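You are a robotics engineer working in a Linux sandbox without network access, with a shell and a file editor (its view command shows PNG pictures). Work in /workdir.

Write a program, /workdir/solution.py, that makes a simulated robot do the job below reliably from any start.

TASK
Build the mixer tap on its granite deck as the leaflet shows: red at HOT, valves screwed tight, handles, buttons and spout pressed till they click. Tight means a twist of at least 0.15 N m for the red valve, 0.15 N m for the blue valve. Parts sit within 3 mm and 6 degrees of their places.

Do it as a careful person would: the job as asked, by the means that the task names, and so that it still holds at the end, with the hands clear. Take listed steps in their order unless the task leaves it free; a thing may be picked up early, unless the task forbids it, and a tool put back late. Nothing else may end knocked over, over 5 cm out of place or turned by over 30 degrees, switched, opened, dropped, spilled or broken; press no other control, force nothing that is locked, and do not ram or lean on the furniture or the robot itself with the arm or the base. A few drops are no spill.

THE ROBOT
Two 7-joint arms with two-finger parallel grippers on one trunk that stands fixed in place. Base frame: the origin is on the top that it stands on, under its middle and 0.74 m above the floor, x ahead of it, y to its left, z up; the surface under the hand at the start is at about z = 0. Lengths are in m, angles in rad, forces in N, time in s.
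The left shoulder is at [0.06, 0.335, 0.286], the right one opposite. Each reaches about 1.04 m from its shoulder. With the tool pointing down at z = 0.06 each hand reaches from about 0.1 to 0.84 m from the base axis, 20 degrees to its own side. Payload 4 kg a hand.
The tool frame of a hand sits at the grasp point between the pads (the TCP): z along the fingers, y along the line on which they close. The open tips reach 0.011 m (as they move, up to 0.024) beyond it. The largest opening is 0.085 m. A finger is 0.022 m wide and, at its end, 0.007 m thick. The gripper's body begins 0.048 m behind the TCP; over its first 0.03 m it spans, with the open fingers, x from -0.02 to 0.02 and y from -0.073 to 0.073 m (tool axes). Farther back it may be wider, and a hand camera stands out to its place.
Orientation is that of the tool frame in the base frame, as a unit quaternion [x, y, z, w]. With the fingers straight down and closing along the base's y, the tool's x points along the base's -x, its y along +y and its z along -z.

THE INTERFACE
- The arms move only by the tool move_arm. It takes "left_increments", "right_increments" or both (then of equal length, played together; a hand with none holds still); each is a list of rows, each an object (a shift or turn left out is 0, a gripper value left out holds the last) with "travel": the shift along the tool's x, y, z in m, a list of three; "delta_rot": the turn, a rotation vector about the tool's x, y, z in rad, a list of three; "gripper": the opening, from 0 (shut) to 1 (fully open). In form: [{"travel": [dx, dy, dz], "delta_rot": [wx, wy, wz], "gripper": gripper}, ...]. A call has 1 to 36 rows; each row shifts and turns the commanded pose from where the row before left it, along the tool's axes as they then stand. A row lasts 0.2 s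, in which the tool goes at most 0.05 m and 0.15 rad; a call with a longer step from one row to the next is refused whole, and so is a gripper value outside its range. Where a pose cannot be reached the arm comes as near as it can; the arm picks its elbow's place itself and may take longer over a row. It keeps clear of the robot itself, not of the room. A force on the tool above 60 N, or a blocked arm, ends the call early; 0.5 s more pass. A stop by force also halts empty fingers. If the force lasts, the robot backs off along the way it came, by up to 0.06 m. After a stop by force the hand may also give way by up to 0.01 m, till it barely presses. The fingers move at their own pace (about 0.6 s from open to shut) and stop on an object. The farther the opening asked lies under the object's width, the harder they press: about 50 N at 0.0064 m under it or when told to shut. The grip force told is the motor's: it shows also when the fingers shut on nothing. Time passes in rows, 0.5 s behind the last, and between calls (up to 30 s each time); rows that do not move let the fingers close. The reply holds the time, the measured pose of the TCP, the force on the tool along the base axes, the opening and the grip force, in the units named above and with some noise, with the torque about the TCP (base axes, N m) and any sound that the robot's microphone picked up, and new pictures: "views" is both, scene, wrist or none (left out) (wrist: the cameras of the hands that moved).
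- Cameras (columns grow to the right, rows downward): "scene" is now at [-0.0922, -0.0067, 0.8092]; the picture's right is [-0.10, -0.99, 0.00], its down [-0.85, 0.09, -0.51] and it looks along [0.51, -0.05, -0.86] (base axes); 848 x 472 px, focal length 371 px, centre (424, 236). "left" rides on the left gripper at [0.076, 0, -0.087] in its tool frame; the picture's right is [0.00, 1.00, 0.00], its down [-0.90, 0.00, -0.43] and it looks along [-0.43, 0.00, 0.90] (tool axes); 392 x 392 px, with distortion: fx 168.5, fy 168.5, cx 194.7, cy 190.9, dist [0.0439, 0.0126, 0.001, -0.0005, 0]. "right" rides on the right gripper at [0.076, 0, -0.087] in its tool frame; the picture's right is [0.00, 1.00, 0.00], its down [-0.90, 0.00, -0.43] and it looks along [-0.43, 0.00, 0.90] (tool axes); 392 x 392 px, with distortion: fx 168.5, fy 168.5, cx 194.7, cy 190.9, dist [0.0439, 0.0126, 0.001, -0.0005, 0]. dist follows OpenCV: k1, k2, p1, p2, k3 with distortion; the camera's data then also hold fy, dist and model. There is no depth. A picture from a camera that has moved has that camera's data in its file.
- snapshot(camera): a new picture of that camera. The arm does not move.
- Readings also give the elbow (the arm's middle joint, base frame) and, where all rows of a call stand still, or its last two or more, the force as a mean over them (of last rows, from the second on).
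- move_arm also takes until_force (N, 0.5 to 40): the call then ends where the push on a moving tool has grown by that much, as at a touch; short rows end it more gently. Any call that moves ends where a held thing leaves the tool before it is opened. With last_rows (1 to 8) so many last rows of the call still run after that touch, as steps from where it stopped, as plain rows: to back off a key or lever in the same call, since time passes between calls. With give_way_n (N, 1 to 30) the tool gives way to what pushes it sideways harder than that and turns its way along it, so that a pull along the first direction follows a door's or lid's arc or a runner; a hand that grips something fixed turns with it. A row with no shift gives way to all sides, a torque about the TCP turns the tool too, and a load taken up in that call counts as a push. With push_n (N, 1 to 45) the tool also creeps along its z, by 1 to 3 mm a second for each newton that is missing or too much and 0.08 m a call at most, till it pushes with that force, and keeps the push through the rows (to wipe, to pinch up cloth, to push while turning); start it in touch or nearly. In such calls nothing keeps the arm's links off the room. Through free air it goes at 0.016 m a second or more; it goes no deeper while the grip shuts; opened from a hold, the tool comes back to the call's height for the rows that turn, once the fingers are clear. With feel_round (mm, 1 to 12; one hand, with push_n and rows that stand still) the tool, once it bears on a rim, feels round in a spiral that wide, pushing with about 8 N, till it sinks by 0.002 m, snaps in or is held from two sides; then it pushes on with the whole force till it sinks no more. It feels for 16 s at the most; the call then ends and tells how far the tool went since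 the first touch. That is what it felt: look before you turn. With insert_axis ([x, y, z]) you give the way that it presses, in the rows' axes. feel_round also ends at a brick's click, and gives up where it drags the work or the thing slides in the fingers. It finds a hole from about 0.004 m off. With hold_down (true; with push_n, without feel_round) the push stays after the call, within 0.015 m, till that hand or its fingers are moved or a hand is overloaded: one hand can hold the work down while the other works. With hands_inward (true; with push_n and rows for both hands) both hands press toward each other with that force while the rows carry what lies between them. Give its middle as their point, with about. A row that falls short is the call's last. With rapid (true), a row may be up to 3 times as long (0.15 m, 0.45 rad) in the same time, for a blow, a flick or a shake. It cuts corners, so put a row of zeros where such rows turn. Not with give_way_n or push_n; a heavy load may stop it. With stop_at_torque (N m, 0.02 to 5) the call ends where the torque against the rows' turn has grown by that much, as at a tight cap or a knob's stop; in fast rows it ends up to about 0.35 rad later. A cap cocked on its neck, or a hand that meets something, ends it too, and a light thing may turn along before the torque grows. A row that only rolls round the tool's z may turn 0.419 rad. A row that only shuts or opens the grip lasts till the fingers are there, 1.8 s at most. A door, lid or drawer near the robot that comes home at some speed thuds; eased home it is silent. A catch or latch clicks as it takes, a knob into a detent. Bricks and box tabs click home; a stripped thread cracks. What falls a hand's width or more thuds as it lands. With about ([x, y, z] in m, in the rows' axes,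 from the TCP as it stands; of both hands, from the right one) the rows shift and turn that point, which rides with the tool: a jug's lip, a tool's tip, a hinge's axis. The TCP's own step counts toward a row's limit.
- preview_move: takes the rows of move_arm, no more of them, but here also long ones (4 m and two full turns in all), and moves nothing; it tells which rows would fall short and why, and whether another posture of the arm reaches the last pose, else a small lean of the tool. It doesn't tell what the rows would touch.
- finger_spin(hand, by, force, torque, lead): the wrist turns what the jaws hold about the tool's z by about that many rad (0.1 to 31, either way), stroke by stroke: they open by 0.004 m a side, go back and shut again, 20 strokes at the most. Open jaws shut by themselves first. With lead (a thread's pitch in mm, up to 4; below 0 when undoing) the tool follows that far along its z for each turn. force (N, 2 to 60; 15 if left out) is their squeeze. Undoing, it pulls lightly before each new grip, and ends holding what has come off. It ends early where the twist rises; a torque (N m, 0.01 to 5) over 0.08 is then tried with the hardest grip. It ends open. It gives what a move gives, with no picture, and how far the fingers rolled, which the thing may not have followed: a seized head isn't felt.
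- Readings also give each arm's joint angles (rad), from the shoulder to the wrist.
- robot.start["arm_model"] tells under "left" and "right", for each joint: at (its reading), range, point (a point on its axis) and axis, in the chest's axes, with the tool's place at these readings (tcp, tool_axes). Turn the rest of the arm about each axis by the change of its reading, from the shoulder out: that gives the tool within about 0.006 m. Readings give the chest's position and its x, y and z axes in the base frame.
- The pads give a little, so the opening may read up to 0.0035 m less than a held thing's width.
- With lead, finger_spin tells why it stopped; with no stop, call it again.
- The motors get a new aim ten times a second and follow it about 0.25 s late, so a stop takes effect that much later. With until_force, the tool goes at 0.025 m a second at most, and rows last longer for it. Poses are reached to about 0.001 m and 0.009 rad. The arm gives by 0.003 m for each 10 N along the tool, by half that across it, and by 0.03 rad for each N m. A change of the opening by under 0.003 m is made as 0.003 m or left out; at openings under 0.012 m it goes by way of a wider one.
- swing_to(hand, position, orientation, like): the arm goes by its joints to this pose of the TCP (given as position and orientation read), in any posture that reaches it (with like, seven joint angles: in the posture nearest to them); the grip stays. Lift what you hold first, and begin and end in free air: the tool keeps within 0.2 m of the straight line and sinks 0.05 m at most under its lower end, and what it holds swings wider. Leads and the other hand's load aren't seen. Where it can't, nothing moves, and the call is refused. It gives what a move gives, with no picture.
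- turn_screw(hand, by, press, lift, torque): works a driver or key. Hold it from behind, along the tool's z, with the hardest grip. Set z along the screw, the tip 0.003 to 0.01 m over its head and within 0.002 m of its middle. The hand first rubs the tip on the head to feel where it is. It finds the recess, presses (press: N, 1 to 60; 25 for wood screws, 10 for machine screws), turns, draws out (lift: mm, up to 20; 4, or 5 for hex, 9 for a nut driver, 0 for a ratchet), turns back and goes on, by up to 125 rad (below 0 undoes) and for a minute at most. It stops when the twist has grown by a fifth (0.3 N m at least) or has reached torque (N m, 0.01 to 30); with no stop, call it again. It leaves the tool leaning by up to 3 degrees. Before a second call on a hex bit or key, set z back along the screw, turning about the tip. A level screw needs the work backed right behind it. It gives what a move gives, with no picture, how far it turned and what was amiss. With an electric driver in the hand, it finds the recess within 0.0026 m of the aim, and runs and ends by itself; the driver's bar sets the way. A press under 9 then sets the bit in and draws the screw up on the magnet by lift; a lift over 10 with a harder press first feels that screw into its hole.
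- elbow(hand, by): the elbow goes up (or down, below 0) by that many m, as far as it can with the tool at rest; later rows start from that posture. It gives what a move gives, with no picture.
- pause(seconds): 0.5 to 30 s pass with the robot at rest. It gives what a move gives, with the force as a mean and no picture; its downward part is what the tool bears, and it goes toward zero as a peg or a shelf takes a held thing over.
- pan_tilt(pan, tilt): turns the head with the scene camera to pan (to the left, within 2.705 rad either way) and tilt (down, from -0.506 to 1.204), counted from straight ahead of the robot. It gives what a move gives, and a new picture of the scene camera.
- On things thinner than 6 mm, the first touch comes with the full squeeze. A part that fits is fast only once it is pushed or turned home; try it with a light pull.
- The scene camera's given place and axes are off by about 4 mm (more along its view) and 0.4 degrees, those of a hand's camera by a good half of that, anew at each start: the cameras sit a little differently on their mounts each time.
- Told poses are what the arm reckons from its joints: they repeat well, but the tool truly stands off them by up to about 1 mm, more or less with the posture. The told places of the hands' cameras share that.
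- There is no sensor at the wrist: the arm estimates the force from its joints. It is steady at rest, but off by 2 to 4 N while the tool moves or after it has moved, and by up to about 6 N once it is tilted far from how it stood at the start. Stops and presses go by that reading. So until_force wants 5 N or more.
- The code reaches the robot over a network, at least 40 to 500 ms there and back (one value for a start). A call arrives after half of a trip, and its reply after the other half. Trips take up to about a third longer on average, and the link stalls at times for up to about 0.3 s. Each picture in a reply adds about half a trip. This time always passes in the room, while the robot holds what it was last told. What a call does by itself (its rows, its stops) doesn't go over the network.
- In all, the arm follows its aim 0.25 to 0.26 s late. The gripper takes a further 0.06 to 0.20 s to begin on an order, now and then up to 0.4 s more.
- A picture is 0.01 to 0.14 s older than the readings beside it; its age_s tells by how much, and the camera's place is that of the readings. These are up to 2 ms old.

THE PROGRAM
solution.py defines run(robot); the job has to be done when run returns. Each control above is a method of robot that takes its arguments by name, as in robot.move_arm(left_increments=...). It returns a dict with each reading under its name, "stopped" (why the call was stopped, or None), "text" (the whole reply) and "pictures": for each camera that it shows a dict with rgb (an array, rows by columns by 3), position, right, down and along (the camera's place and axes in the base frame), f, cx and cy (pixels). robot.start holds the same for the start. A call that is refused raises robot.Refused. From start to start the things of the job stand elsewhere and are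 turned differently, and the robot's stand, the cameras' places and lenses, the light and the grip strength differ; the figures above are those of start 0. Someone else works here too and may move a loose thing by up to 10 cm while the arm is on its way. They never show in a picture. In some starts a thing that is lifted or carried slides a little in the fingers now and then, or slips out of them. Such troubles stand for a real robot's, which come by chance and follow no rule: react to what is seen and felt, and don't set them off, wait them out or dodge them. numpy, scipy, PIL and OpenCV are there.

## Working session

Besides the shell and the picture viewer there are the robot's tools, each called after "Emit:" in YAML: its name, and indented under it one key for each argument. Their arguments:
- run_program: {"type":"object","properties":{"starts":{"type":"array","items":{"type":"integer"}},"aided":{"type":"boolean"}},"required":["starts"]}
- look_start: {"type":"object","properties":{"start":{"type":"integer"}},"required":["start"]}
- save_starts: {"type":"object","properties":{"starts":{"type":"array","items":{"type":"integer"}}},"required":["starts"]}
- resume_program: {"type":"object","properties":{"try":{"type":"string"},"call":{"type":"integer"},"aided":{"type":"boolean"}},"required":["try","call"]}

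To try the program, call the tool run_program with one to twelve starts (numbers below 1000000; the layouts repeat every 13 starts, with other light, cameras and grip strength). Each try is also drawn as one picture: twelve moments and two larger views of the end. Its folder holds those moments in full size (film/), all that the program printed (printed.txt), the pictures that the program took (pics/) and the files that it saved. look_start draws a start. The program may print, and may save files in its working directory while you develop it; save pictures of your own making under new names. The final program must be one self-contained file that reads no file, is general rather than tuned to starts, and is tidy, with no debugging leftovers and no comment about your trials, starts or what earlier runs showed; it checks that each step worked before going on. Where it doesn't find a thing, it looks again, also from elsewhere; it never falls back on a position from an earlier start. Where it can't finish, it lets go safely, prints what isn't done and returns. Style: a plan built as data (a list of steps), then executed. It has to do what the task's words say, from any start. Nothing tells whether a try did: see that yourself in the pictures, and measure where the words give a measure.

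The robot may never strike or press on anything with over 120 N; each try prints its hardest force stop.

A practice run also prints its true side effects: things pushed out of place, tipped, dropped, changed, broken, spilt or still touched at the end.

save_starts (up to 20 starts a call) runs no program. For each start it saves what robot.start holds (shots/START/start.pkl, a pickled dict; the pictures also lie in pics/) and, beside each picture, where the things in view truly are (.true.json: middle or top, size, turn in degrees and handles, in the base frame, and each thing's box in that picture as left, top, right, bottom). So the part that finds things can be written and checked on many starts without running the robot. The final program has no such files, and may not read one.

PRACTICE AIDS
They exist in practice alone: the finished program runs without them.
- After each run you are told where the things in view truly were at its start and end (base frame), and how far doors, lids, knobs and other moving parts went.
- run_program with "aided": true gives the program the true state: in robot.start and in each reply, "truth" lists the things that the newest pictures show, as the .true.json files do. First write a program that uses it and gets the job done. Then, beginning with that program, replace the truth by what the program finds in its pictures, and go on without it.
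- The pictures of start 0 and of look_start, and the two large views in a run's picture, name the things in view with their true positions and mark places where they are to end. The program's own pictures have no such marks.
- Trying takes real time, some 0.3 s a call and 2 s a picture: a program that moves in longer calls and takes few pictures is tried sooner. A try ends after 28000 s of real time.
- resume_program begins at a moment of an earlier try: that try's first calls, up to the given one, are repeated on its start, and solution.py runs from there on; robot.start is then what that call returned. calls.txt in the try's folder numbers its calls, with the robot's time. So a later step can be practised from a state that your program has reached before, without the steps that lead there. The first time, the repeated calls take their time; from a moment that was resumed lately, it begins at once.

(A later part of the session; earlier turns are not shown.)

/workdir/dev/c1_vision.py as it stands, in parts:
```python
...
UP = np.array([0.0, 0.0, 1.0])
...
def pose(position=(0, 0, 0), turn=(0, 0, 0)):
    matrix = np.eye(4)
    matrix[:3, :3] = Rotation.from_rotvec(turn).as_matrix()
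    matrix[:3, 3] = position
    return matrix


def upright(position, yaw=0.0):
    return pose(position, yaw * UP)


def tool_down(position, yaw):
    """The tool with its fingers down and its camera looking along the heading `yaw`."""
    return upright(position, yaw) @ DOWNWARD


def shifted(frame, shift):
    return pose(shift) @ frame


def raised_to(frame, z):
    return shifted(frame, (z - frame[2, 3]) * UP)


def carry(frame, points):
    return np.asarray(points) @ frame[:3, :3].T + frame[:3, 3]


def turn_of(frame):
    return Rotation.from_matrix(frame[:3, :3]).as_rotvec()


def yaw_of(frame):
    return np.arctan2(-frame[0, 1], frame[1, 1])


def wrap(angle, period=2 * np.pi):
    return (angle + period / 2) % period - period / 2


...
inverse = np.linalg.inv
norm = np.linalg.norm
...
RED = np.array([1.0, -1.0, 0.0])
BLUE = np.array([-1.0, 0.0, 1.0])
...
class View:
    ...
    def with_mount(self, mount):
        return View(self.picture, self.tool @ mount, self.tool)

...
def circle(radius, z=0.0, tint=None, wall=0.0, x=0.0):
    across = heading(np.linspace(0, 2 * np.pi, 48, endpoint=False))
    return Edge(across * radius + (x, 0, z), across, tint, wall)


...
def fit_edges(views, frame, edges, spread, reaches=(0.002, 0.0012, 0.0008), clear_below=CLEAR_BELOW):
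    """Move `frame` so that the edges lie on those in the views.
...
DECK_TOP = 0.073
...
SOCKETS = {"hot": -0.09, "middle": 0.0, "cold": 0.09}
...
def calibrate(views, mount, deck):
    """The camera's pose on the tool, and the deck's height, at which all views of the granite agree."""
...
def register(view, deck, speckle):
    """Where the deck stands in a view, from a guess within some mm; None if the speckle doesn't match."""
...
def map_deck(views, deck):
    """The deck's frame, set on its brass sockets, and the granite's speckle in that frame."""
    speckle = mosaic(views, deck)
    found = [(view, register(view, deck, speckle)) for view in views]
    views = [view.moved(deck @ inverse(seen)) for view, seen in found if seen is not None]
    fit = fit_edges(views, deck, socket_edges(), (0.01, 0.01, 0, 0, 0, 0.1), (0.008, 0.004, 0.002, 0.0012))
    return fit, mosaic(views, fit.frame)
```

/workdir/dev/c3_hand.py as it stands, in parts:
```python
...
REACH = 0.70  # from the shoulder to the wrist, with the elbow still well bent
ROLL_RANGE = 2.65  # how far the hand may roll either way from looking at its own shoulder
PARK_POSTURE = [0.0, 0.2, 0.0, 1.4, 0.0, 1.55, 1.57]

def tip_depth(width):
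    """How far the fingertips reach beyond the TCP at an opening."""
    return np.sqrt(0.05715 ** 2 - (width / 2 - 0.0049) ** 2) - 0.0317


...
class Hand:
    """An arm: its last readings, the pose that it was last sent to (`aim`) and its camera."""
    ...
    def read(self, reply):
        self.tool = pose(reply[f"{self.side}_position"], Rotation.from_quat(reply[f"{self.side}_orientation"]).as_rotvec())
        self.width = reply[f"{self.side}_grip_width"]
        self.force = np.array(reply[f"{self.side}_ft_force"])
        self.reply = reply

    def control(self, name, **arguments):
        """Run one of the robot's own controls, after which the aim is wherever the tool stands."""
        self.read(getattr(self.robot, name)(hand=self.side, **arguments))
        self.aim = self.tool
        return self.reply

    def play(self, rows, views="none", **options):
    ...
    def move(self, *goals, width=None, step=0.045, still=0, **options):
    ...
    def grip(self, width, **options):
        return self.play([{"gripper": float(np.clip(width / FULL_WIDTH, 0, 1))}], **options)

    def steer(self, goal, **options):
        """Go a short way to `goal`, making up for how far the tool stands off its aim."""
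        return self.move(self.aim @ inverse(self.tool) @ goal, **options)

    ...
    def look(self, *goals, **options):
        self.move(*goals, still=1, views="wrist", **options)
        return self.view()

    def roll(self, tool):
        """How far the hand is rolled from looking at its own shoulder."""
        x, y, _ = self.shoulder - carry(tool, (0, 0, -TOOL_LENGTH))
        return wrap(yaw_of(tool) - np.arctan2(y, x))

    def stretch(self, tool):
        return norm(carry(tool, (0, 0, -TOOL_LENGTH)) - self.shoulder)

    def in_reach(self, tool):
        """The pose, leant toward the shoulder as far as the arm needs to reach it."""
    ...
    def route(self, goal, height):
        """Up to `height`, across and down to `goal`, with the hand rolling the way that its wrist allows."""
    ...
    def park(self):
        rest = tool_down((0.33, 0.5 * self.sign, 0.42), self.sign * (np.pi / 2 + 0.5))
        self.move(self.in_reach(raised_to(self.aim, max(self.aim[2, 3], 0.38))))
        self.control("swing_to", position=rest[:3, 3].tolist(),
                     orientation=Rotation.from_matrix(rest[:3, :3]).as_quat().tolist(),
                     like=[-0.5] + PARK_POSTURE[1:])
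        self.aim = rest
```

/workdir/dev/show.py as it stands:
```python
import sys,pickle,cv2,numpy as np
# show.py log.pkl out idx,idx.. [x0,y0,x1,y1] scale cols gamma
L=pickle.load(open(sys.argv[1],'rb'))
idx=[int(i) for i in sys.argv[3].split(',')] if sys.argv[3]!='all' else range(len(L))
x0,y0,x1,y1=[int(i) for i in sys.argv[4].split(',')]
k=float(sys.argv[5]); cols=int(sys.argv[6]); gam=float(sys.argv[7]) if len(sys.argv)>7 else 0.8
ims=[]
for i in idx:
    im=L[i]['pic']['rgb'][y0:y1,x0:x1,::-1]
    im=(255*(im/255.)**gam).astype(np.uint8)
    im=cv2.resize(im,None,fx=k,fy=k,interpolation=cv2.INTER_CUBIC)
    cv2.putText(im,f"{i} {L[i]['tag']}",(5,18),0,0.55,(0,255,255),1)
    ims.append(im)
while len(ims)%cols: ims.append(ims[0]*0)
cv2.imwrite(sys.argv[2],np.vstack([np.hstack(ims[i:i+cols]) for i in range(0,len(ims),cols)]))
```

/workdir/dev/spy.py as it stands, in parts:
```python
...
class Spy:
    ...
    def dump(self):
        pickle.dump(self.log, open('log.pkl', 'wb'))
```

View /workdir/v/a.png

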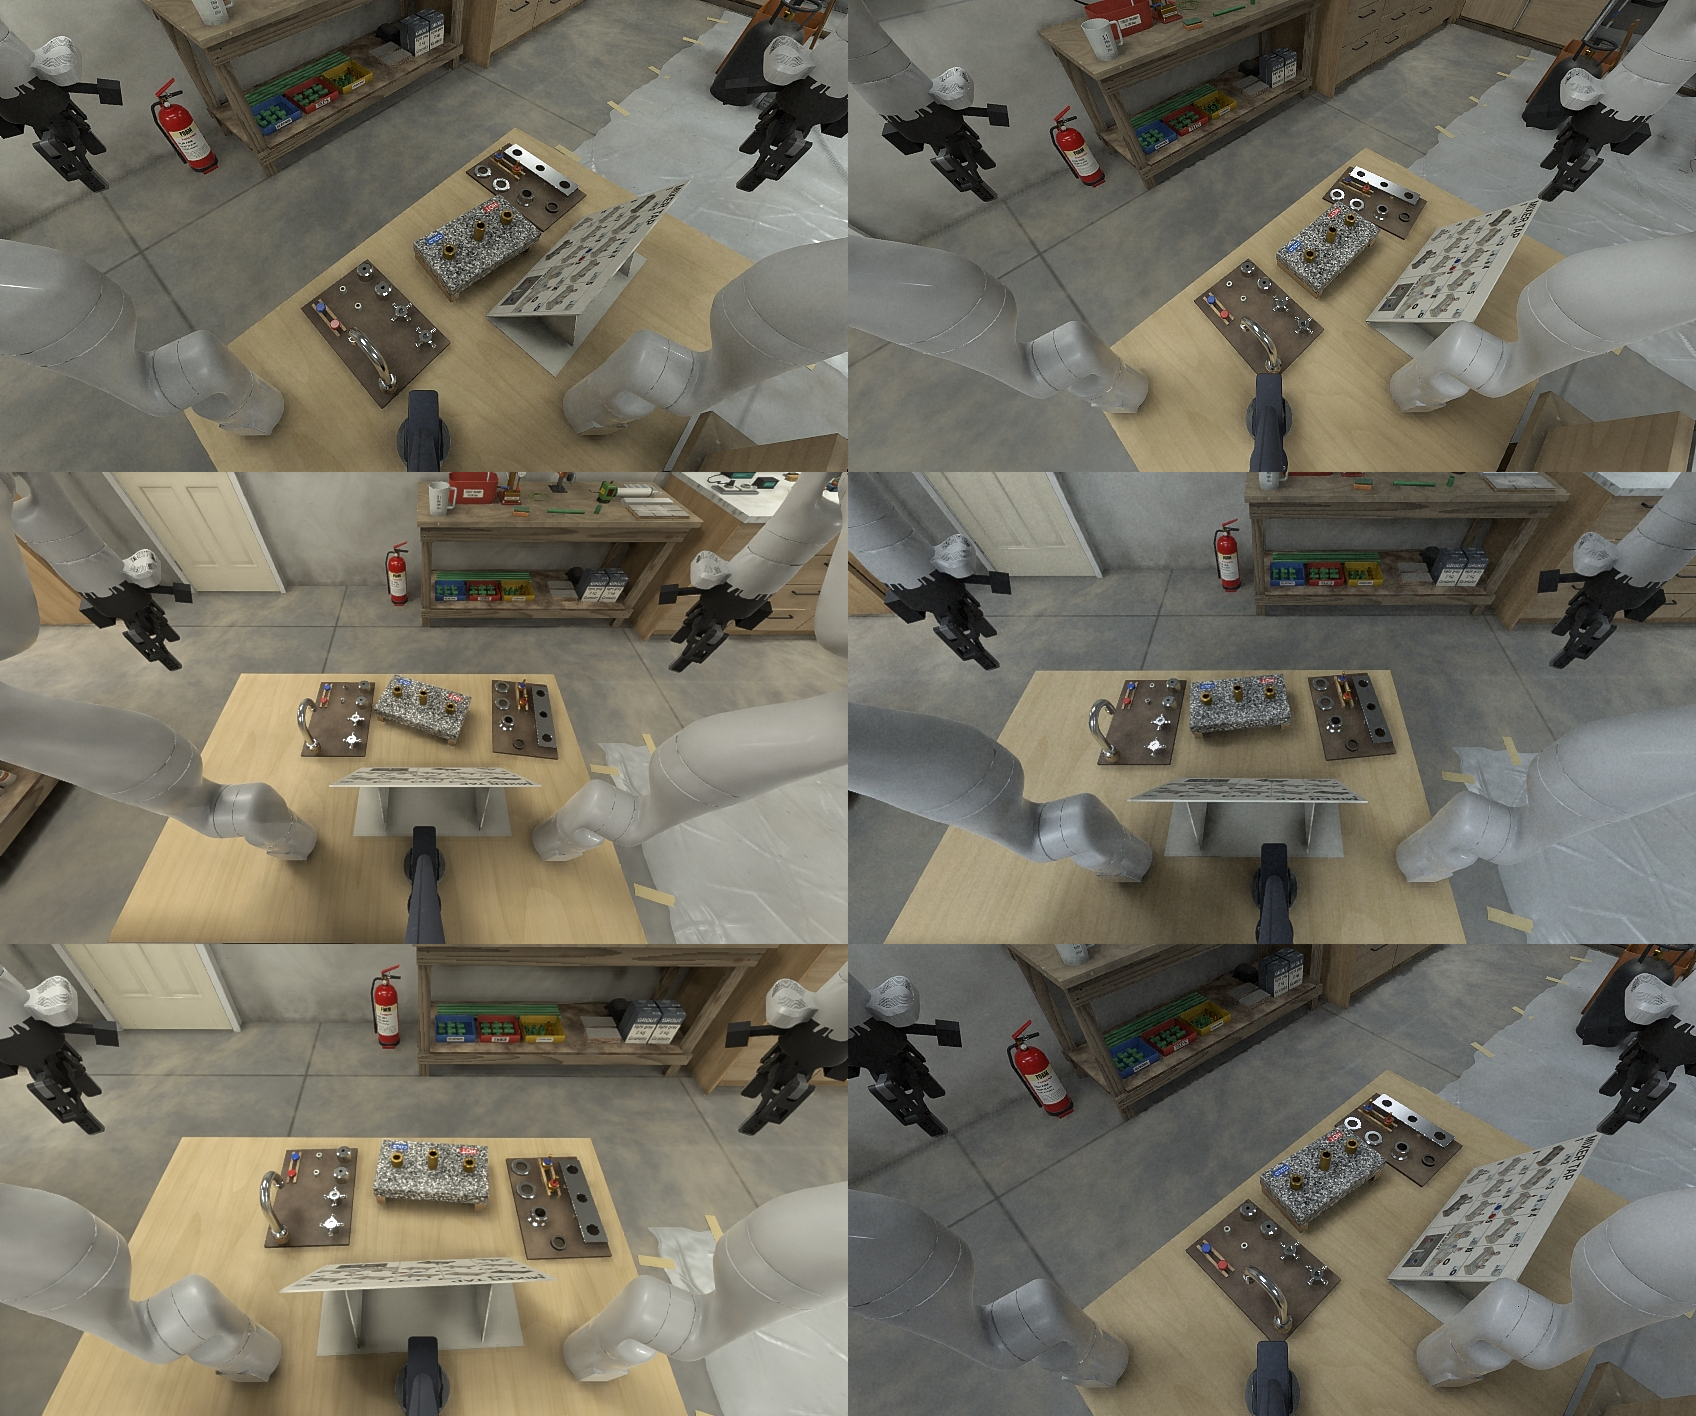

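```bash
cd /workdir; python3 - <<'E'
import re
s=open('dev/c3_hand.py').read()
s=s.replace('PARK_POSTURE = [0.0, 0.2, 0.0, 1.4, 0.0, 1.55, 1.57]','PARK_POSTURE = [-0.5, 0.25, 0.0, 1.35, 0.0, 1.55, 1.57]')
s=s.replace('like=[-0.5] + PARK_POSTURE[1:])','like=PARK_POSTURE)').replace('(0.33, 0.5 * self.sign, 0.42)','(0.42, 0.54 * self.sign, 0.40)')
open('dev/c3_hand.py','w').write(s)
E
cat > dev/c2_parts.py <<'E'


# ----------------------------------------------------------------------------------------------
# The parts. A part's frame lies in the middle of its foot, with z up.
# ----------------------------------------------------------------------------------------------

MAT_TOP = 0.009


@dataclass
class Kind:
    name: str
    height: float
    radius: float
    stored: float  # height of its foot as it is laid out
    edges: list
    width: float  # between the fingers
    tips: float  # height of the fingertips over its foot
    grip_yaws: tuple = None  # the hand's headings on it; any for a round part
    symmetry: float = None  # the turn after which it looks the same; any for a round part


def plate_edges():
    holes = [circle(0.015 if y else 0.0131, 0.01) for y in SOCKETS.values()]
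    for hole, y in zip(holes, SOCKETS.values()):
        hole.points += (0, y, 0)
    return holes


def valve(name, tint):
    return Kind(name, 0.056, 0.014, 0.012, [circle(0.0107, 0.028, -tint)], 0.025, 0.016,
                tuple(np.radians([90, 270, 30, 150, 210, 330]) - np.pi / 2), np.pi / 3)


def button(name, tint):
    return Kind(name, 0.015, 0.011, 0.0108, [circle(0.0105, 0.014, -tint)], 0.022, 0.0085)


PLATE = Kind("cover plate", 0.01, 0.028, 0.017, plate_edges(), 0.056, 0.001, (np.pi / 2, -np.pi / 2), np.pi)
RED_VALVE, BLUE_VALVE = valve("red valve", RED), valve("blue valve", BLUE)
ROSETTE = Kind("flat rosette", 0.01, 0.026, MAT_TOP, [circle(0.0153, 0.01), circle(0.0235, 0.01)], 0.052, 0.0015)
SHROUD = Kind("bell shroud", 0.03, 0.0205, MAT_TOP, [circle(0.0045, 0.03), circle(0.0145, 0.03)], 0.041, 0.002)
SLEEVE = Kind("spline sleeve", 0.016, 0.0075, MAT_TOP, [circle(0.004, 0.016), circle(0.0075, 0.016)], 0.015, 0.003)
HANDLE = Kind("cross handle", 0.033, 0.029, MAT_TOP, [circle(0.006, 0.033), circle(0.0133, 0.033)], 0.033, 0.012,
              tuple(np.radians([45, 135, 225, 315])), np.pi / 2)
RED_BUTTON, BLUE_BUTTON = button("red button", RED), button("blue button", BLUE)
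COLLAR = Kind("tall spout collar", 0.03, 0.021, MAT_TOP, [circle(0.0132, 0.03), circle(0.0197, 0.03)], 0.0394, 0.012)
BUSH = Kind("spout bush", 0.01, 0.018, MAT_TOP, [circle(0.0134, 0.01), circle(0.018, 0.01)], 0.036, 0.0015)
E
cat > dev/e2.py <<'E'


class Failure(Exception):
    pass


@dataclass
class Step:
    kind: Kind
    socket: str
    entry: float
    seat: float
    finish: str = "lay"


PLAN = [
    Step(PLATE, "middle", 0.05, 0.0),
    Step(RED_VALVE, "hot", 0.027, 0.022, "screw"),
    Step(BLUE_VALVE, "cold", 0.027, 0.022, "screw"),
    Step(ROSETTE, "hot", 0.069, 0.01),
    Step(ROSETTE, "cold", 0.069, 0.01),
    Step(SHROUD, "hot", 0.069, 0.02),
    Step(SHROUD, "cold", 0.069, 0.02),
    Step(SLEEVE, "hot", 0.069, 0.05),
    Step(SLEEVE, "cold", 0.069, 0.05),
    Step(HANDLE, "hot", 0.069, 0.051, "click"),
    Step(HANDLE, "cold", 0.069, 0.051, "click"),
    Step(RED_BUTTON, "hot", 0.084, 0.077, "click"),
    Step(BLUE_BUTTON, "cold", 0.084, 0.077, "click"),
    Step(COLLAR, "middle", 0.05, 0.01),
    Step(BUSH, "middle", 0.05, 0.04),
]
TRANSIT = 0.235


def mm(x):
    return np.round(np.asarray(x) * 1000, 1)


def show(frame):
    return f"{mm(frame[:3, 3])} r{mm(turn_of(frame))}"


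class Job:
    def __init__(self, robot):
        self.robot = robot
        self.hands = {side: Hand(robot, side) for side in ("left", "right")}
        self.decks, self.speckles = {}, {}
        self.active = None
        self.parts = []
        for t in robot.start["truth"]:
            yaw = np.radians(t["yaw"] - 90)
            if "deck" in t["name"]:
                self.deck = upright(np.array([*t["centre"][:2], DECK_TOP]), yaw)
            for step in PLAN:
                if step.kind.name == t["name"]:
                    self.parts.append([step.kind.name, upright([*t["centre"][:2], step.kind.stored], yaw)])
                    break
        self.done = 0

    def use(self, side):
        hand = self.hands[side]
        if self.active not in (None, side):
            self.hands[self.active].park()
        self.active = side
        if side not in self.decks:
            self.learn_deck(hand)
        return hand

    def learn_deck(self, hand):
        deck = self.deck
        self.robot.tag = "cal"

        def over(y, z, yaw, tilt=(0, 0, 0)):
            return deck @ tool_down((0, y, z), hand.sign * (np.pi / 2 + yaw)) @ pose(turn=tilt)

        poses = [over(0, 0.17, 0), over(0.09, 0.08, 0), over(-0.09, 0.08, 0), over(0, 0.08, -0.6), over(0, 0.08, 0.5), over(0, 0.08, 1.5),
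                 over(0, 0.095, 0, (0.3, 0, 0)), over(0, 0.095, 0, (-0.3, 0, 0)), over(0, 0.095, 0, (0, 0.3, 0)), over(0, 0.095, 0, (0, -0.3, 0))]
        hand.move(*hand.route(poses[0], 0.3))
        views = [hand.look(p) for p in poses]
        hand.mount, deck = calibrate(views, hand.mount, deck)
        views = [v.with_mount(hand.mount) for v in views]
        fit, self.speckles[hand.side] = map_deck(views, deck)
        self.decks[hand.side] = self.deck = fit.frame
        self.robot.note("deck", show(fit.frame), fit.support, "mount", show(hand.mount))

    def grasp_pose(self, hand, kind, frame):
        want = yaw_of(self.deck) + hand.sign * np.pi / 2
        yaws = [want] if kind.grip_yaws is None else [yaw_of(frame) + y for y in kind.grip_yaws]
        grasps = [tool_down(frame[:3, 3] + (kind.tips + tip_depth(kind.width)) * UP, y) for y in yaws]
        grasps = [g for g in grasps if abs(hand.roll(g)) < ROLL_RANGE]
        if kind.name.endswith("valve"):
            grasps = [g for g in grasps if abs(wrap(yaw_of(g) - yaw_of(frame), np.pi)) < 0.1]
        g = min(grasps, key=lambda g: abs(wrap(yaw_of(g) - want)) + 0.3 * abs(hand.roll(g)))
        for lean in sorted(np.arange(-0.3, 0.3, 0.02), key=abs):
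            if hand.stretch(shifted(g, 0.03 * UP) @ pose(turn=(0, lean, 0))) < REACH:
                break
        return shifted(g @ pose(turn=(0, lean, 0)), abs(lean) * 0.011 * UP)

    def pick(self, hand, kind, frame):
        note = self.robot.note
        grasp = inverse(frame) @ self.grasp_pose(hand, kind, frame)
        opening = kind.width + 0.016
        above = kind.height - kind.tips + 0.01
        first = hand.in_reach(raised_to(frame @ grasp @ pose((-0.06, 0.035, 0)), 0.11))
        views = [hand.look(*hand.route(first, TRANSIT), width=opening)]
        spread = (0.005, 0.005, 0.0003, 0, 0, 0.05 if kind is PLATE else 0)
        fit = fit_edges(views, frame, kind.edges, spread, (0.003, 0.002, 0.0012, 0.0008))
        note("A", show(inverse(frame) @ fit.frame), round(fit.support, 2))
        hover = shifted(fit.frame @ grasp, above * UP)
        views.append(hand.look(hand.in_reach(raised_to(hover, 0.11)), hover))
        one = fit_edges(views[1:], fit.frame, kind.edges, spread)
        note("B", show(inverse(frame) @ one.frame), round(one.support, 2))
        fit = fit_edges(views, fit.frame, kind.edges, (0.002, 0.002, 0.002, 0, 0, spread[5]))
        note("AB", show(inverse(frame) @ fit.frame), round(fit.support, 2))
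        fit = fit_edges(views, raised_to(fit.frame, kind.stored), kind.edges, (0.002, 0.002, 0.0003, 0, 0, spread[5]))
        frame = fit.frame
        hand.steer(shifted(frame @ grasp, 0.004 * UP), step=0.01)
        hand.steer(frame @ grasp)
        hand.grip(0)
        held = inverse(hand.tool) @ frame
        note("held", show(held @ inverse(inverse(grasp))), show(held))
        held[1, 3] = 0
        view = hand.look(shifted(hand.aim, 0.03 * UP), step=0.01)
        self.in_hand(hand, view, kind, held)
        return held

    def in_hand(self, hand, view, kind, held):
        fit = fit_edges([view], view.tool @ held, kind.edges, (0.002, 0.002, 0.0001, 0, 0, 0.02 if kind is PLATE else 0), clear_below=0.7)
        free = fit_edges([view], view.tool @ held, kind.edges, (0.002, 0.002, 0.002, 0, 0, 0.02 if kind is PLATE else 0), clear_below=0.7)
        seen = inverse(view.tool) @ fit.frame
        self.robot.note("in hand", mm(seen[:3, 3] - held[:3, 3]), round(fit.support, 2), "free", mm((inverse(view.tool) @ free.frame)[:3, 3] - held[:3, 3]), mm(turn_of(inverse(held) @ seen)))
        return seen

    def place(self, hand, step, held):
        note = self.robot.note
        kind = step.kind
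        deck = self.decks[hand.side]
        want = yaw_of(deck) + hand.sign * np.pi / 2
        turns = np.arange(0, 2 * np.pi - 0.01, kind.symmetry if kind.symmetry and step.finish != "screw" else 0.02)
        turn = min(turns, key=lambda t: abs(wrap(yaw_of(deck @ upright((0, 0, 0), t) @ inverse(held)) - want - 0.01)))

        def at(z):
            return deck @ upright((0, SOCKETS[step.socket], z), turn) @ inverse(held)

        view = hand.look(*hand.route(at(step.entry + 0.006), TRANSIT))
        seen = register(view, deck, self.speckles[hand.side])
        note("deck", None if seen is None else show(inverse(deck) @ seen))
        deck = deck if seen is None else raised_to(seen, deck[2, 3])
        self.in_hand(hand, view, kind, held)
        hand.steer(at(step.entry + 0.002))
        hand.steer(at(step.entry + 0.001))
        note("off", show(inverse(hand.tool) @ at(step.entry + 0.001)))
        hand.steer(at(step.seat - 0.004), step=0.004, until_force=6)
        note("foot", show(inverse(deck) @ hand.tool @ held))
        if step.finish == "screw":
            hand.grip(kind.width + 0.012)
            hand.look(hand.aim)
            raise Failure("screw")
        if step.finish == "click":
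            hand.play([{"travel": [0, 0, 0]}] * 15, push_n=30)
            note("foot", show(inverse(deck) @ hand.tool @ held))
        hand.grip(kind.width + 0.012)
        hand.look(shifted(hand.aim, 0.06 * UP), step=0.02)

    def perform(self, step):
        self.robot.tag = step.kind.name
        self.robot.note("=====", step.kind.name, step.socket)
        part = [p for p in self.parts if p[0] == step.kind.name][0]
        hand = self.use("left" if carry(inverse(self.deck), part[1][:3, 3])[1] > 0 else "right")
        self.robot.tag = step.kind.name
        held = self.pick(hand, step.kind, part[1])
        self.parts = [p for p in self.parts if p is not part]
        self.place(hand, step, held)


def save_state(job, robot):
    os.makedirs('/workdir/state', exist_ok=True)
    key = np.array(robot.last['left_position'] + robot.last['right_position'] + [robot.last['t'] * 1e-3])
    job.robot = None
    for h in job.hands.values():
        h.robot = None
    d = dict(job.__dict__)
    d['hands'] = {s: {k: v for k, v in h.__dict__.items() if k != 'reply'} for s, h in job.hands.items()}
    pickle.dump((key, robot.n, d), open(f'/workdir/state/{os.path.basename(os.getcwd())}_{robot.n}.pkl', 'wb'))
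    job.robot = robot
    for h in job.hands.values():
        h.robot = robot
    robot.note('SAVED at call', robot.n)


def load_state(robot):
    key = np.array(list(robot.start['left_position']) + list(robot.start['right_position']) + [robot.start['t'] * 1e-3])
    states = [pickle.load(open(f, 'rb')) for f in glob.glob('/workdir/state/*.pkl')]
    k, robot.n, d = min(states, key=lambda s: norm(s[0] - key))
    print('resumed at', robot.n, norm(k - key))
    job = Job.__new__(Job)
    job.__dict__.update(d)
    job.robot = robot
    for s in job.hands:
        h = Hand.__new__(Hand)
        h.__dict__.update(d['hands'][s])
        h.robot = robot
        h.read(robot.start)
        job.hands[s] = h
    return job


def run(robot):
    robot = Spy(robot)
    try:
        if robot.start['t'] > 0:
            job = load_state(robot)
        else:
            job = Job(robot)
            for hand in job.hands.values():
                hand.park()
            job.use('right')
        while job.done < min(len(PLAN), UNTIL):
            save_state(job, robot)
            job.perform(PLAN[job.done])
            job.done += 1
        save_state(job, robot)
    except Exception:
        traceback.print_exc()
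        print(traceback.format_exc()[-600:])
    finally:
        robot.dump()
E
cat > dev/mk.sh <<'E'
#!/bin/bash
# mk.sh jobfile until
cd /workdir; cat dev/c1_vision.py dev/c2_parts.py dev/c3_hand.py dev/spy.py $1 > solution.py; echo "UNTIL = $2" >> solution.py; python3 -c "import solution"
E
chmod +x dev/mk.sh; dev/mk.sh dev/e2.py 2
```

```text
(no output)
```

Emit:
run_program:
  starts: [0]
  aided: true

```text
start 0: the program ran to its end; ended at 80 s after 39 calls; force stops 0; side effects: none; picture: runs/008_start0/film.png
truly, at the start (base frame, m): granite tap deck middle [0.437, -0.135, 0.062], turned 124.0 degrees; cover plate middle [0.725, -0.352, 0.022], turned -139.0 degrees; flat rosette middle [0.723, -0.18, 0.014], turned 131.0 degrees; bell shroud middle [0.368, 0.144, 0.024], turned 133.0 degrees; spline sleeve middle [0.322, 0.193, 0.017], turned 133.0 degrees; flat rosette middle [0.667, -0.229, 0.014], turned 131.0 degrees; bell shroud middle [0.317, 0.096, 0.024], turned 133.0 degrees; spline sleeve middle [0.278, 0.152, 0.017], turned 133.0 degrees; tall spout collar middle [0.612, -0.291, 0.024], turned 131.0 degrees; spout bush middle [0.582, -0.363, 0.014], turned 131.0 degrees; red valve middle [0.712, -0.277, 0.04], turned 131.0 degrees; cross handle middle [0.257, 0.05, 0.026], turned 133.0 degrees; red button middle [0.234, 0.199, 0.018], turned 133.0 degrees; blue valve middle [0.765, -0.231, 0.04], turned 131.0 degrees; cross handle middle [0.199, -0.005, 0.026], turned 133.0 degrees; blue button middle [0.275, 0.238, 0.018], turned 133.0 degrees
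truly, at the end (base frame, m): granite tap deck middle [0.437, -0.135, 0.062], turned 124.0 degrees; cover plate middle [0.437, -0.134, 0.078], turned -55.0 degrees; flat rosette middle [0.723, -0.18, 0.014], turned 131.0 degrees; bell shroud middle [0.368, 0.144, 0.024], turned 133.0 degrees; spline sleeve middle [0.322, 0.193, 0.017], turned 133.0 degrees; flat rosette middle [0.667, -0.229, 0.014], turned 131.0 degrees; bell shroud middle [0.317, 0.096, 0.024], turned 133.0 degrees; spline sleeve middle [0.278, 0.152, 0.017], turned 133.0 degrees; tall spout collar middle [0.612, -0.291, 0.024], turned 131.0 degrees; spout bush middle [0.582, -0.363, 0.014], turned 131.0 degrees; red valve middle [0.488, -0.209, 0.123], turned -145.0 degrees; cross handle middle [0.257, 0.05, 0.026], turned 133.0 degrees; red button middle [0.234, 0.199, 0.018], turned 133.0 degrees; blue valve middle [0.765, -0.231, 0.04], turned 131.0 degrees; cross handle middle [0.199, -0.005, 0.026], turned 133.0 degrees; blue button middle [0.275, 0.238, 0.018], turned 133.0 degrees
Traceback (most recent call last):
  File "solution.py", line 765, in run
    job.perform(PLAN[job.done])
    ~~~~~~~~~~~^^^^^^^^^^^^^^^^
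  File "solution.py", line 718, in perform
    self.place(hand, step, held)
    ~~~~~~~~~~^^^^^^^^^^^^^^^^^^
  File "solution.py", line 703, in place
    raise Failure("screw")
<run_path>.Failure: screw
Traceback (most recent call last):
  File "solution.py", line 765, in run
    job.perform(PLAN[job.done])
    ~~~~~~~~~~~^^^^^^^^^^^^^^^^
  File "solution.py", line 718, in perform
    self.place(hand, step, held)
    ~~~~~~~~~~^^^^^^^^^^^^^^^^^^
  File "solution.py", line 703, in place
    raise Failure("screw")
<run_path>.Failure: screw
```

```bash
cd /workdir; d=$(ls -d runs/* | tail -1); echo $d; cut -c1-250 $d/trace.txt | tail -n +14
```

```text
runs/008_start0
14 29.5 R 5   [ 437.1 -134.8  168.3] yaw -55.9 tilt [-165.7  249. ] F [0.4, -0.5, 0.9] T [0.03, -0.07, -0.29] w 0.0853 0.1 J [-0.1, 0.6, -0.6, 1.7, -0.0, 1.0, 1.8] pic8 
15 31.3 R 6   [ 437.  -135.1  167.9] yaw -56.0 tilt [ 166.5 -243.1] F [0.5, 0.9, -0.5] T [-0.17, 0.01, -0.2] w 0.0853 0.1 J [0.5, 0.5, -0.3, 1.8, 0.5, 1.0, 1.1] pic9 
deck [ 437.7 -135.4   73.3] r[ -0.  -0. 601.] 0.3625 mount [ 74.1   1.5 -82.7] r[-351.  -344.5 1543.7]
SAVED at call 15
===== cover plate middle
16 40.2 R 18  [72.0] [ 702.9 -418.3  109.7] yaw -139.0 tilt [-0.7  1.9] F [1.1, -0.3, -0.4] T [0.03, 0.09, -0.19] w 0.0725 0.1 J [-0.1, 1.0, 0.0, 0.9, -0.0, 1.2, 0.9] pic10 
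A [-0.2  0.8 -0. ] r[-0.  -0.   0.4] 0.42
17 41.9 R 5   [ 725.1 -352.1   57.9] yaw -139.0 tilt [-0.7  1.9] F [0.4, -0.5, 0.1] T [0.15, 0.12, -0.14] w 0.0719 0.0 J [-0.0, 1.1, 0.0, 0.9, -0.0, 1.2, 0.8] pic11 
B [-0.1  0.5 -0.1] r[-0.  -0.  -4.4] 0.33
AB [-0.1  0.9 -0.5] r[-0.  -0.  -1.5] 0.43
18 43.0 R 2   [ 724.  -353.2   42.1] yaw -139.0 tilt [-1.4  3.7] F [0.1, -0.1, -0.1] T [0.1, -0.04, -0.17] w 0.0719 0.0 J [-0.0, 1.1, 0.0, 0.9, -0.0, 1.2, 0.8]  
19 43.7 R 1   [ 724.7 -352.7   39.1] yaw -139.0 tilt [-1.6 -7. ] F [0.0, 0.7, 0.2] T [-0.17, -0.01, -0.14] w 0.0719 0.0 J [-0.0, 1.1, 0.0, 0.9, -0.0, 1.2, 0.8]  
20 45.6 R 1  [0.0] [ 724.5 -352.6   38.9] yaw -139.0 tilt [-1.6 -7. ] F [-0.4, 1.5, 0.9] T [-0.15, -0.08, -0.03] w 0.056 49.9 J [-0.0, 1.1, 0.0, 0.9, -0.0, 1.2, 0.8]  
held [-0.1  0.1  0.4] r[4.2 5.8 0.1] [ 0.1 -0.  22. ] r[ 2220.7 -2220.5   -11.2]
21 47.0 R 4   [ 724.7 -352.8   68.3] yaw -138.9 tilt [ 2.1 -5.6] F [0.8, -0.2, -2.9] T [0.17, 0.09, -0.27] w 0.056 49.5 J [-0.0, 1.1, 0.0, 0.9, -0.0, 1.2, 0.8] pic12 
in hand [ 0.1 -0.5 -0. ] 0.4 free [ 0.1 -0.5 -0.1] [-0.  -0.  -3.6]
22 51.3 R 18   [ 437.4 -135.7  151.3] yaw -55.5 tilt [10.7 -1.1] F [0.1, 1.4, -3.1] T [-0.24, -0.09, -0.11] w 0.056 49.4 J [0.2, 0.5, -0.4, 1.8, 0.2, 0.9, 1.5] pic13 
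deck [-0.3 -0.3 -0.3] r[ 0.  -0.   0.9]
in hand [-0.4 -0.4  0. ] 0.45 free [-0.3 -0.5 -0.1] [-0.   0.   3.9]
23 52.3 R 1   [ 437.4 -136.   147.2] yaw -55.5 tilt [0. 0.] F [-0.1, -0.4, -2.0] T [0.0, 0.01, -0.21] w 0.056 49.9 J [0.2, 0.5, -0.4, 1.8, 0.2, 0.9, 1.5]  
24 53.1 R 1   [ 437.8 -135.9  146.7] yaw -55.7 tilt [ 10.5 -10.1] F [-0.1, -1.4, -2.5] T [0.18, 0.01, -0.09] w 0.056 49.9 J [0.2, 0.5, -0.4, 1.8, 0.2, 0.9, 1.5]  
off [ 0.3 -0.3  0.4] r[-1.2  8.4 -3.2]
25 56.7 R 14 {'until_force': 6}  [ 437.7 -134.5   94.8] yaw -55.5 tilt [ 9.8 -2.9] F [-0.1, -0.6, -3.3] T [-0.11, -0.01, -0.15] w 0.056 49.7 J [0.3, 0.6, -0.3, 1.9, 0.3, 0.7, 1.4]  
      >> stopped in row 14 (right hand): the force on the tool changed by as much as was asked; the commanded pose now lies on the row's line, as far along as the tool got
foot [ 1.   0.9 -0.5] r[  -3.5    3.3 3141.1]
26 57.9 R 1  [68.0] [ 437.7 -134.5   94.9] yaw -55.1 tilt [ 9.8 -2.9] F [-0.1, 0.0, -1.3] T [-0.02, -0.08, -0.18] w 0.0684 0.0 J [0.3, 0.6, -0.3, 1.9, 0.3, 0.7, 1.4]  
27 59.5 R 5   [ 437.4 -135.3  155.1] yaw -55.1 tilt [ 9.8 -2.9] F [0.5, -0.3, -0.6] T [0.09, -0.04, -0.12] w 0.0684 0.1 J [0.2, 0.5, -0.4, 1.8, 0.2, 0.9, 1.5] pic14 
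SAVED at call 27
===== red valve hot
28 63.6 R 17  [41.0] [ 690.2 -342.6  108. ] yaw -138.9 tilt [-4.   4.9] F [-0.4, 0.3, 0.1] T [-0.13, -0.05, -0.2] w 0.0412 0.1 J [-0.0, 0.9, -0.0, 1.0, 0.0, 1.2, 0.7] pic15 
A [-0.3 -0.4  0. ] r[0. 0. 0.] 0.85
29 65.0 R 4   [ 711.9 -276.2  101.7] yaw -138.9 tilt [-4.   4.9] F [1.1, 0.1, 0.2] T [0.02, 0.23, -0.06] w 0.0412 0.1 J [0.1, 1.0, -0.0, 0.9, -0.0, 1.3, 0.6] pic16 
B [-0.2 -0.4  0. ] r[-0.  0.  0.] 0.71
AB [-0.3 -0.4  0. ] r[ 0. -0.  0.] 0.76
30 66.8 R 5   [ 712.5 -277.8   56.9] yaw -138.9 tilt [2.3 5.2] F [-0.1, 0.7, -0.4] T [-0.09, 0.04, -0.15] w 0.0412 0.1 J [0.1, 1.1, -0.0, 0.9, 0.0, 1.2, 0.6]  
31 67.6 R 1   [ 712.3 -277.4   52. ] yaw -138.9 tilt [ 2.1 -5.6] F [0.0, 0.3, -0.5] T [-0.11, -0.01, -0.21] w 0.0412 0.1 J [0.1, 1.1, -0.0, 0.9, 0.0, 1.1, 0.6]  
32 68.6 R 1  [0.0] [ 712.2 -277.5   51.9] yaw -138.9 tilt [ 1.4 -3.7] F [0.1, 0.1, -0.2] T [-0.07, -0.01, -0.21] w 0.0284 49.9 J [0.1, 1.1, -0.0, 0.9, 0.0, 1.1, 0.6]  
held [-0.1 -0.1 -1. ] r[3.7 1.4 2. ] [-0.1 -0.2 39.9] r[-3137.8    -3.1     2.2]
33 70.0 R 4   [ 712.1 -277.7   82.5] yaw -138.9 tilt [ 2.1 -5.6] F [0.5, 0.7, -2.2] T [-0.06, 0.05, -0.24] w 0.0284 49.4 J [0.1, 1.0, -0.0, 0.9, 0.0, 1.2, 0.6] pic17 
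in hand [ 0.3 -0.5 -0. ] 0.46 free [ 0.7 -0.6 -0.3] [-0.  0.  0.]
34 74.5 R 19   [ 488.2 -209.9  144.9] yaw -54.9 tilt [-1.8  0.9] F [0.5, -0.1, -0.4] T [0.04, 0.07, -0.13] w 0.0284 49.7 J [0.0, 0.5, -0.3, 1.7, 0.2, 0.9, 1.7] pic18 
deck [-0.5 -0.2 -0.1] r[ 0.  -0.   1.8]
in hand [ 0.3 -0.5 -0. ] 0.42 free [ 0.2 -0.5  0.2] [-0.  0. -0.]
35 75.4 R 1   [ 488.8 -209.8  142.5] yaw -54.4 tilt [7.2 0.8] F [0.8, 0.3, -0.3] T [-0.14, 0.02, -0.17] w 0.0284 50.0 J [0.0, 0.5, -0.3, 1.8, 0.2, 0.9, 1.7]  
36 76.2 R 1   [ 487.8 -209.6  141.7] yaw -54.9 tilt [7.2 0.8] F [0.8, -0.2, -0.5] T [-0.04, 0.17, -0.18] w 0.0284 49.7 J [0.0, 0.5, -0.3, 1.8, 0.2, 0.9, 1.7]  
off [-0.6  0.1  0.5] r[ 2.6  2.1 -0.8]
37 77.5 R 3 {'until_force': 6}  [ 488.6 -209.9  135.3] yaw -54.9 tilt [-1.8  0.9] F [0.8, 0.4, 0.0] T [-0.04, 0.01, -0.19] w 0.0284 50.3 J [0.0, 0.5, -0.3, 1.8, 0.2, 0.9, 1.7]  
      >> stopped in row 3 (right hand): the force on the tool changed by as much as was asked; the commanded pose now lies on the row's line, as far along as the tool got
foot [  0.2 -90.   22.1] r[   6.2    1.2 1579.2]
38 78.7 R 1  [37.0] [ 488.6 -209.9  135.3] yaw -54.9 tilt [-1.8  0.9] F [0.6, 0.3, -0.1] T [-0.02, -0.05, -0.2] w 0.0368 0.1 J [0.0, 0.5, -0.3, 1.8, 0.2, 0.9, 1.7]  
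39 79.7 R 2   [ 488.6 -209.9  135.3] yaw -54.9 tilt [-1.8  0.9] F [0.5, 0.3, -0.3] T [-0.03, -0.06, -0.19] w 0.0368 0.1 J [0.0, 0.5, -0.3, 1.8, 0.2, 0.9, 1.7] pic19 
```

```bash
cd /workdir; python3 dev/show.py runs/008_start0/log.pkl v/a.png 10,11,12,13,14,15,16,17,18,19 0,0,392,340 1.0 5
```

```text
(no output)
```

View /workdir/v/a.png

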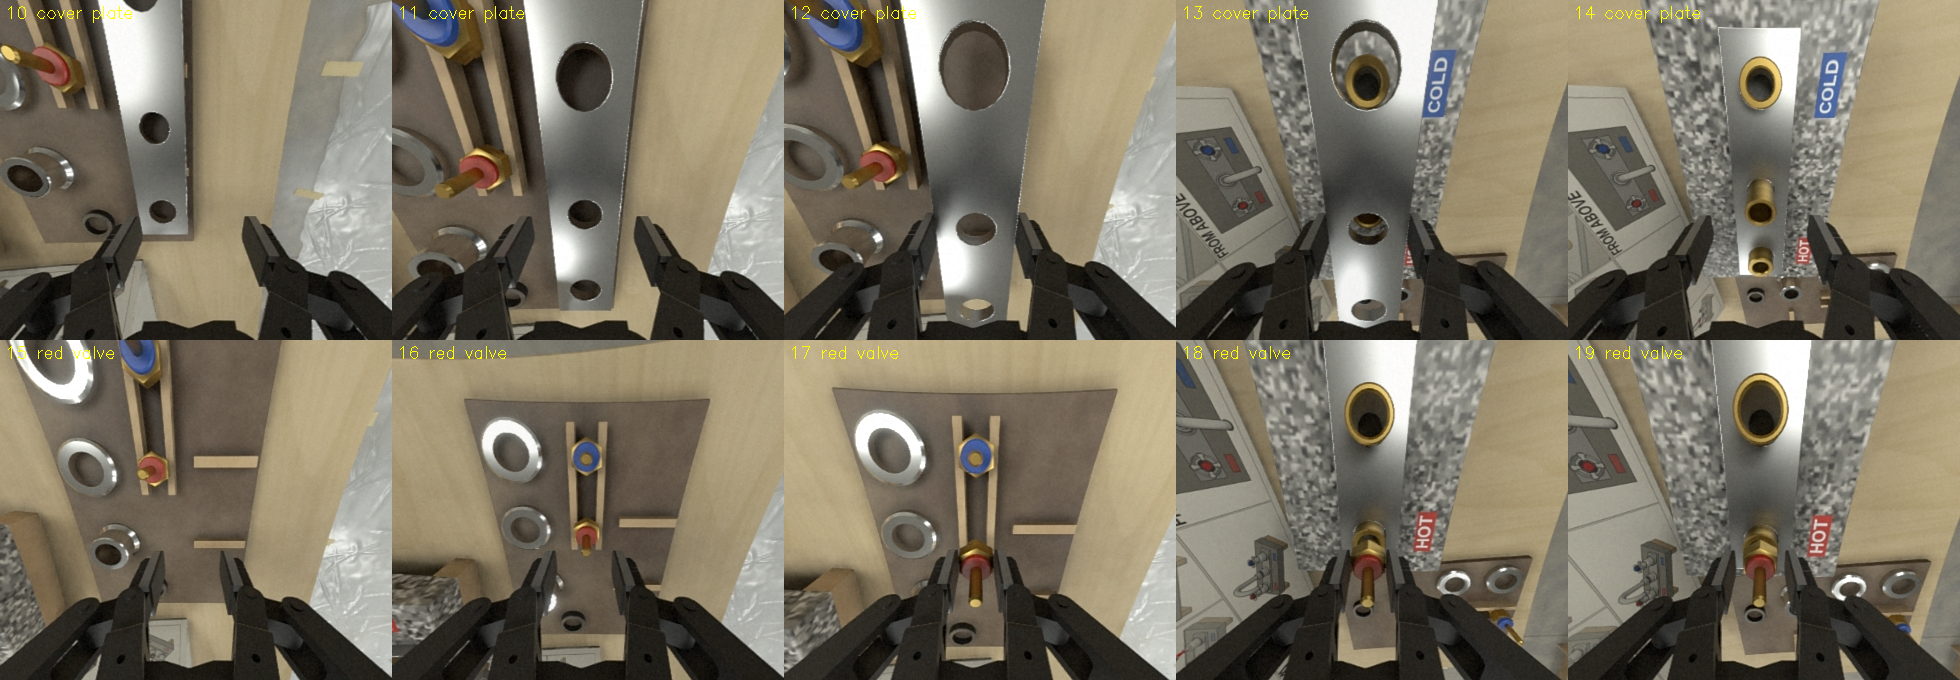

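```bash
cd /workdir; cat > dev/e3.py <<'E'
def run(robot):
    robot = Spy(robot)
    try:
        h = Hand(robot, 'right')
    except KeyError as e:
        robot.start['chest position'] = [0, 0, 0.286]
        robot.start['arm_model'] = {'right': {'point': [0, [0.06, -0.335, 0]]}}
        h = Hand(robot, 'right')
    for k in range(3):
        r = h.control('finger_spin', by=12.6, force=15, torque=0.3, lead=1.5)
        h.look(h.aim)
    robot.dump()
E
dev/mk.sh dev/e3.py 0
```

```text
(no output)
```

Emit:
resume_program:
  try: "008_start0"
  call: 39
  aided: true

```text
start 0: the program ran to its end; ended at 213 s after 6 calls; force stops 0; side effects: none; picture: runs/009_start0/film.png
truly, at the start (base frame, m): granite tap deck middle [0.437, -0.135, 0.062], turned 124.0 degrees; cover plate middle [0.725, -0.352, 0.022], turned -139.0 degrees; flat rosette middle [0.723, -0.18, 0.014], turned 131.0 degrees; bell shroud middle [0.368, 0.144, 0.024], turned 133.0 degrees; spline sleeve middle [0.322, 0.193, 0.017], turned 133.0 degrees; flat rosette middle [0.667, -0.229, 0.014], turned 131.0 degrees; bell shroud middle [0.317, 0.096, 0.024], turned 133.0 degrees; spline sleeve middle [0.278, 0.152, 0.017], turned 133.0 degrees; tall spout collar middle [0.612, -0.291, 0.024], turned 131.0 degrees; spout bush middle [0.582, -0.363, 0.014], turned 131.0 degrees; red valve middle [0.712, -0.277, 0.04], turned 131.0 degrees; cross handle middle [0.257, 0.05, 0.026], turned 133.0 degrees; red button middle [0.234, 0.199, 0.018], turned 133.0 degrees; blue valve middle [0.765, -0.231, 0.04], turned 131.0 degrees; cross handle middle [0.199, -0.005, 0.026], turned 133.0 degrees; blue button middle [0.275, 0.238, 0.018], turned 133.0 degrees
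truly, at the end (base frame, m): granite tap deck middle [0.437, -0.135, 0.062], turned 124.0 degrees; cover plate middle [0.437, -0.134, 0.078], turned -55.0 degrees; flat rosette middle [0.723, -0.18, 0.014], turned 131.0 degrees; bell shroud middle [0.368, 0.144, 0.024], turned 133.0 degrees; spline sleeve middle [0.322, 0.193, 0.017], turned 133.0 degrees; flat rosette middle [0.667, -0.229, 0.014], turned 131.0 degrees; bell shroud middle [0.317, 0.096, 0.024], turned 133.0 degrees; spline sleeve middle [0.278, 0.152, 0.017], turned 133.0 degrees; tall spout collar middle [0.612, -0.291, 0.024], turned 131.0 degrees; spout bush middle [0.582, -0.363, 0.014], turned 131.0 degrees; red valve middle [0.488, -0.209, 0.116], turned -145.0 degrees; cross handle middle [0.257, 0.05, 0.026], turned 133.0 degrees; red button middle [0.234, 0.199, 0.018], turned 133.0 degrees; blue valve middle [0.765, -0.231, 0.04], turned 131.0 degrees; cross handle middle [0.199, -0.005, 0.026], turned 133.0 degrees; blue button middle [0.275, 0.238, 0.018], turned 133.0 degrees
```

```bash
cd /workdir; d=$(ls -d runs/* | tail -1); echo $d; cut -c1-450 $d/trace.txt
```

```text
runs/009_start0
1 128.7 R finger_spin {'by': 12.6, 'force': 15, 'torque': 0.3, 'lead': 1.5}  [ 488.2 -210.   132.1] yaw 123.3 tilt [ 7.6 14.1] F [-0.3, -0.2, 0.5] T [0.13, -0.08, -0.2] w 0.042 0.1 J [0.5, 0.5, 0.4, 1.8, -0.3, 0.8, -1.0]  
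      >> fingers rolled: 12.601 | strokes: 5
2 129.7 R 2   [ 488.2 -210.   132.1] yaw 123.3 tilt [ 7.6 14.1] F [0.0, -0.1, 0.3] T [0.12, -0.03, -0.19] w 0.042 0.0 J [0.5, 0.5, 0.4, 1.8, -0.3, 0.8, -1.0] pic0 
3 197.7 R finger_spin {'by': 12.6, 'force': 15, 'torque': 0.3, 'lead': 1.5}  [ 487.9 -209.6  129.1] yaw 122.0 tilt [ 5.4 22.1] F [-0.1, -0.2, 0.4] T [0.04, -0.01, -0.09] w 0.0415 0.0 J [0.5, 0.5, 0.4, 1.8, -0.3, 0.8, -1.0]  
      >> fingers rolled: 12.008 | strokes: 7 | stopped: the twist at the wrist rose to the torque asked for
4 198.8 R 2   [ 487.9 -209.6  129.1] yaw 122.0 tilt [ 5.4 22.1] F [-0.3, -0.1, 0.5] T [0.02, -0.04, -0.09] w 0.0415 0.0 J [0.5, 0.5, 0.4, 1.8, -0.3, 0.8, -1.0] pic1 
5 212.0 R finger_spin {'by': 12.6, 'force': 15, 'torque': 0.3, 'lead': 1.5}  [ 488.  -209.1  129.3] yaw 94.1 tilt [ 9.2 18.7] F [0.0, -0.1, 0.2] T [0.01, 0.01, -0.28] w 0.0415 0.1 J [0.6, 0.5, 0.5, 1.8, -0.4, 0.9, -1.4]  
      >> fingers rolled: 0.384 | strokes: 2 | stopped: the twist at the wrist rose to the torque asked for
6 213.0 R 2   [ 488.1 -209.2  129.3] yaw 94.1 tilt [ 9.2 18.7] F [0.0, 0.0, 0.2] T [-0.01, 0.01, -0.28] w 0.0415 0.2 J [0.6, 0.5, 0.5, 1.8, -0.4, 0.9, -1.4] pic2 
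```

```bash
cd /workdir; python3 dev/show.py runs/009_start0/log.pkl v/a.png 0,1,2 130,140,260,300 4 3; python3 - <<'E'
import pickle
L=pickle.load(open('runs/009_start0/log.pkl','rb'))
for l in L: print([t for t in l['read']['truth'] if 'red valve' in t['name']])
E
```

```text
[{'name': 'red valve', 'centre': [0.488, -0.209, 0.12], 'size': [0.028, 0.025, 0.056], 'yaw': -146.0, 'tilt': 0, 'foot_top_z': [0.092, 0.148]}]
[{'name': 'red valve', 'centre': [0.488, -0.209, 0.116], 'size': [0.028, 0.025, 0.056], 'yaw': -143.0, 'tilt': 0, 'foot_top_z': [0.088, 0.144]}]
[{'name': 'red valve', 'centre': [0.488, -0.209, 0.116], 'size': [0.028, 0.025, 0.056], 'yaw': -145.0, 'tilt': 0, 'foot_top_z': [0.088, 0.144]}]
```

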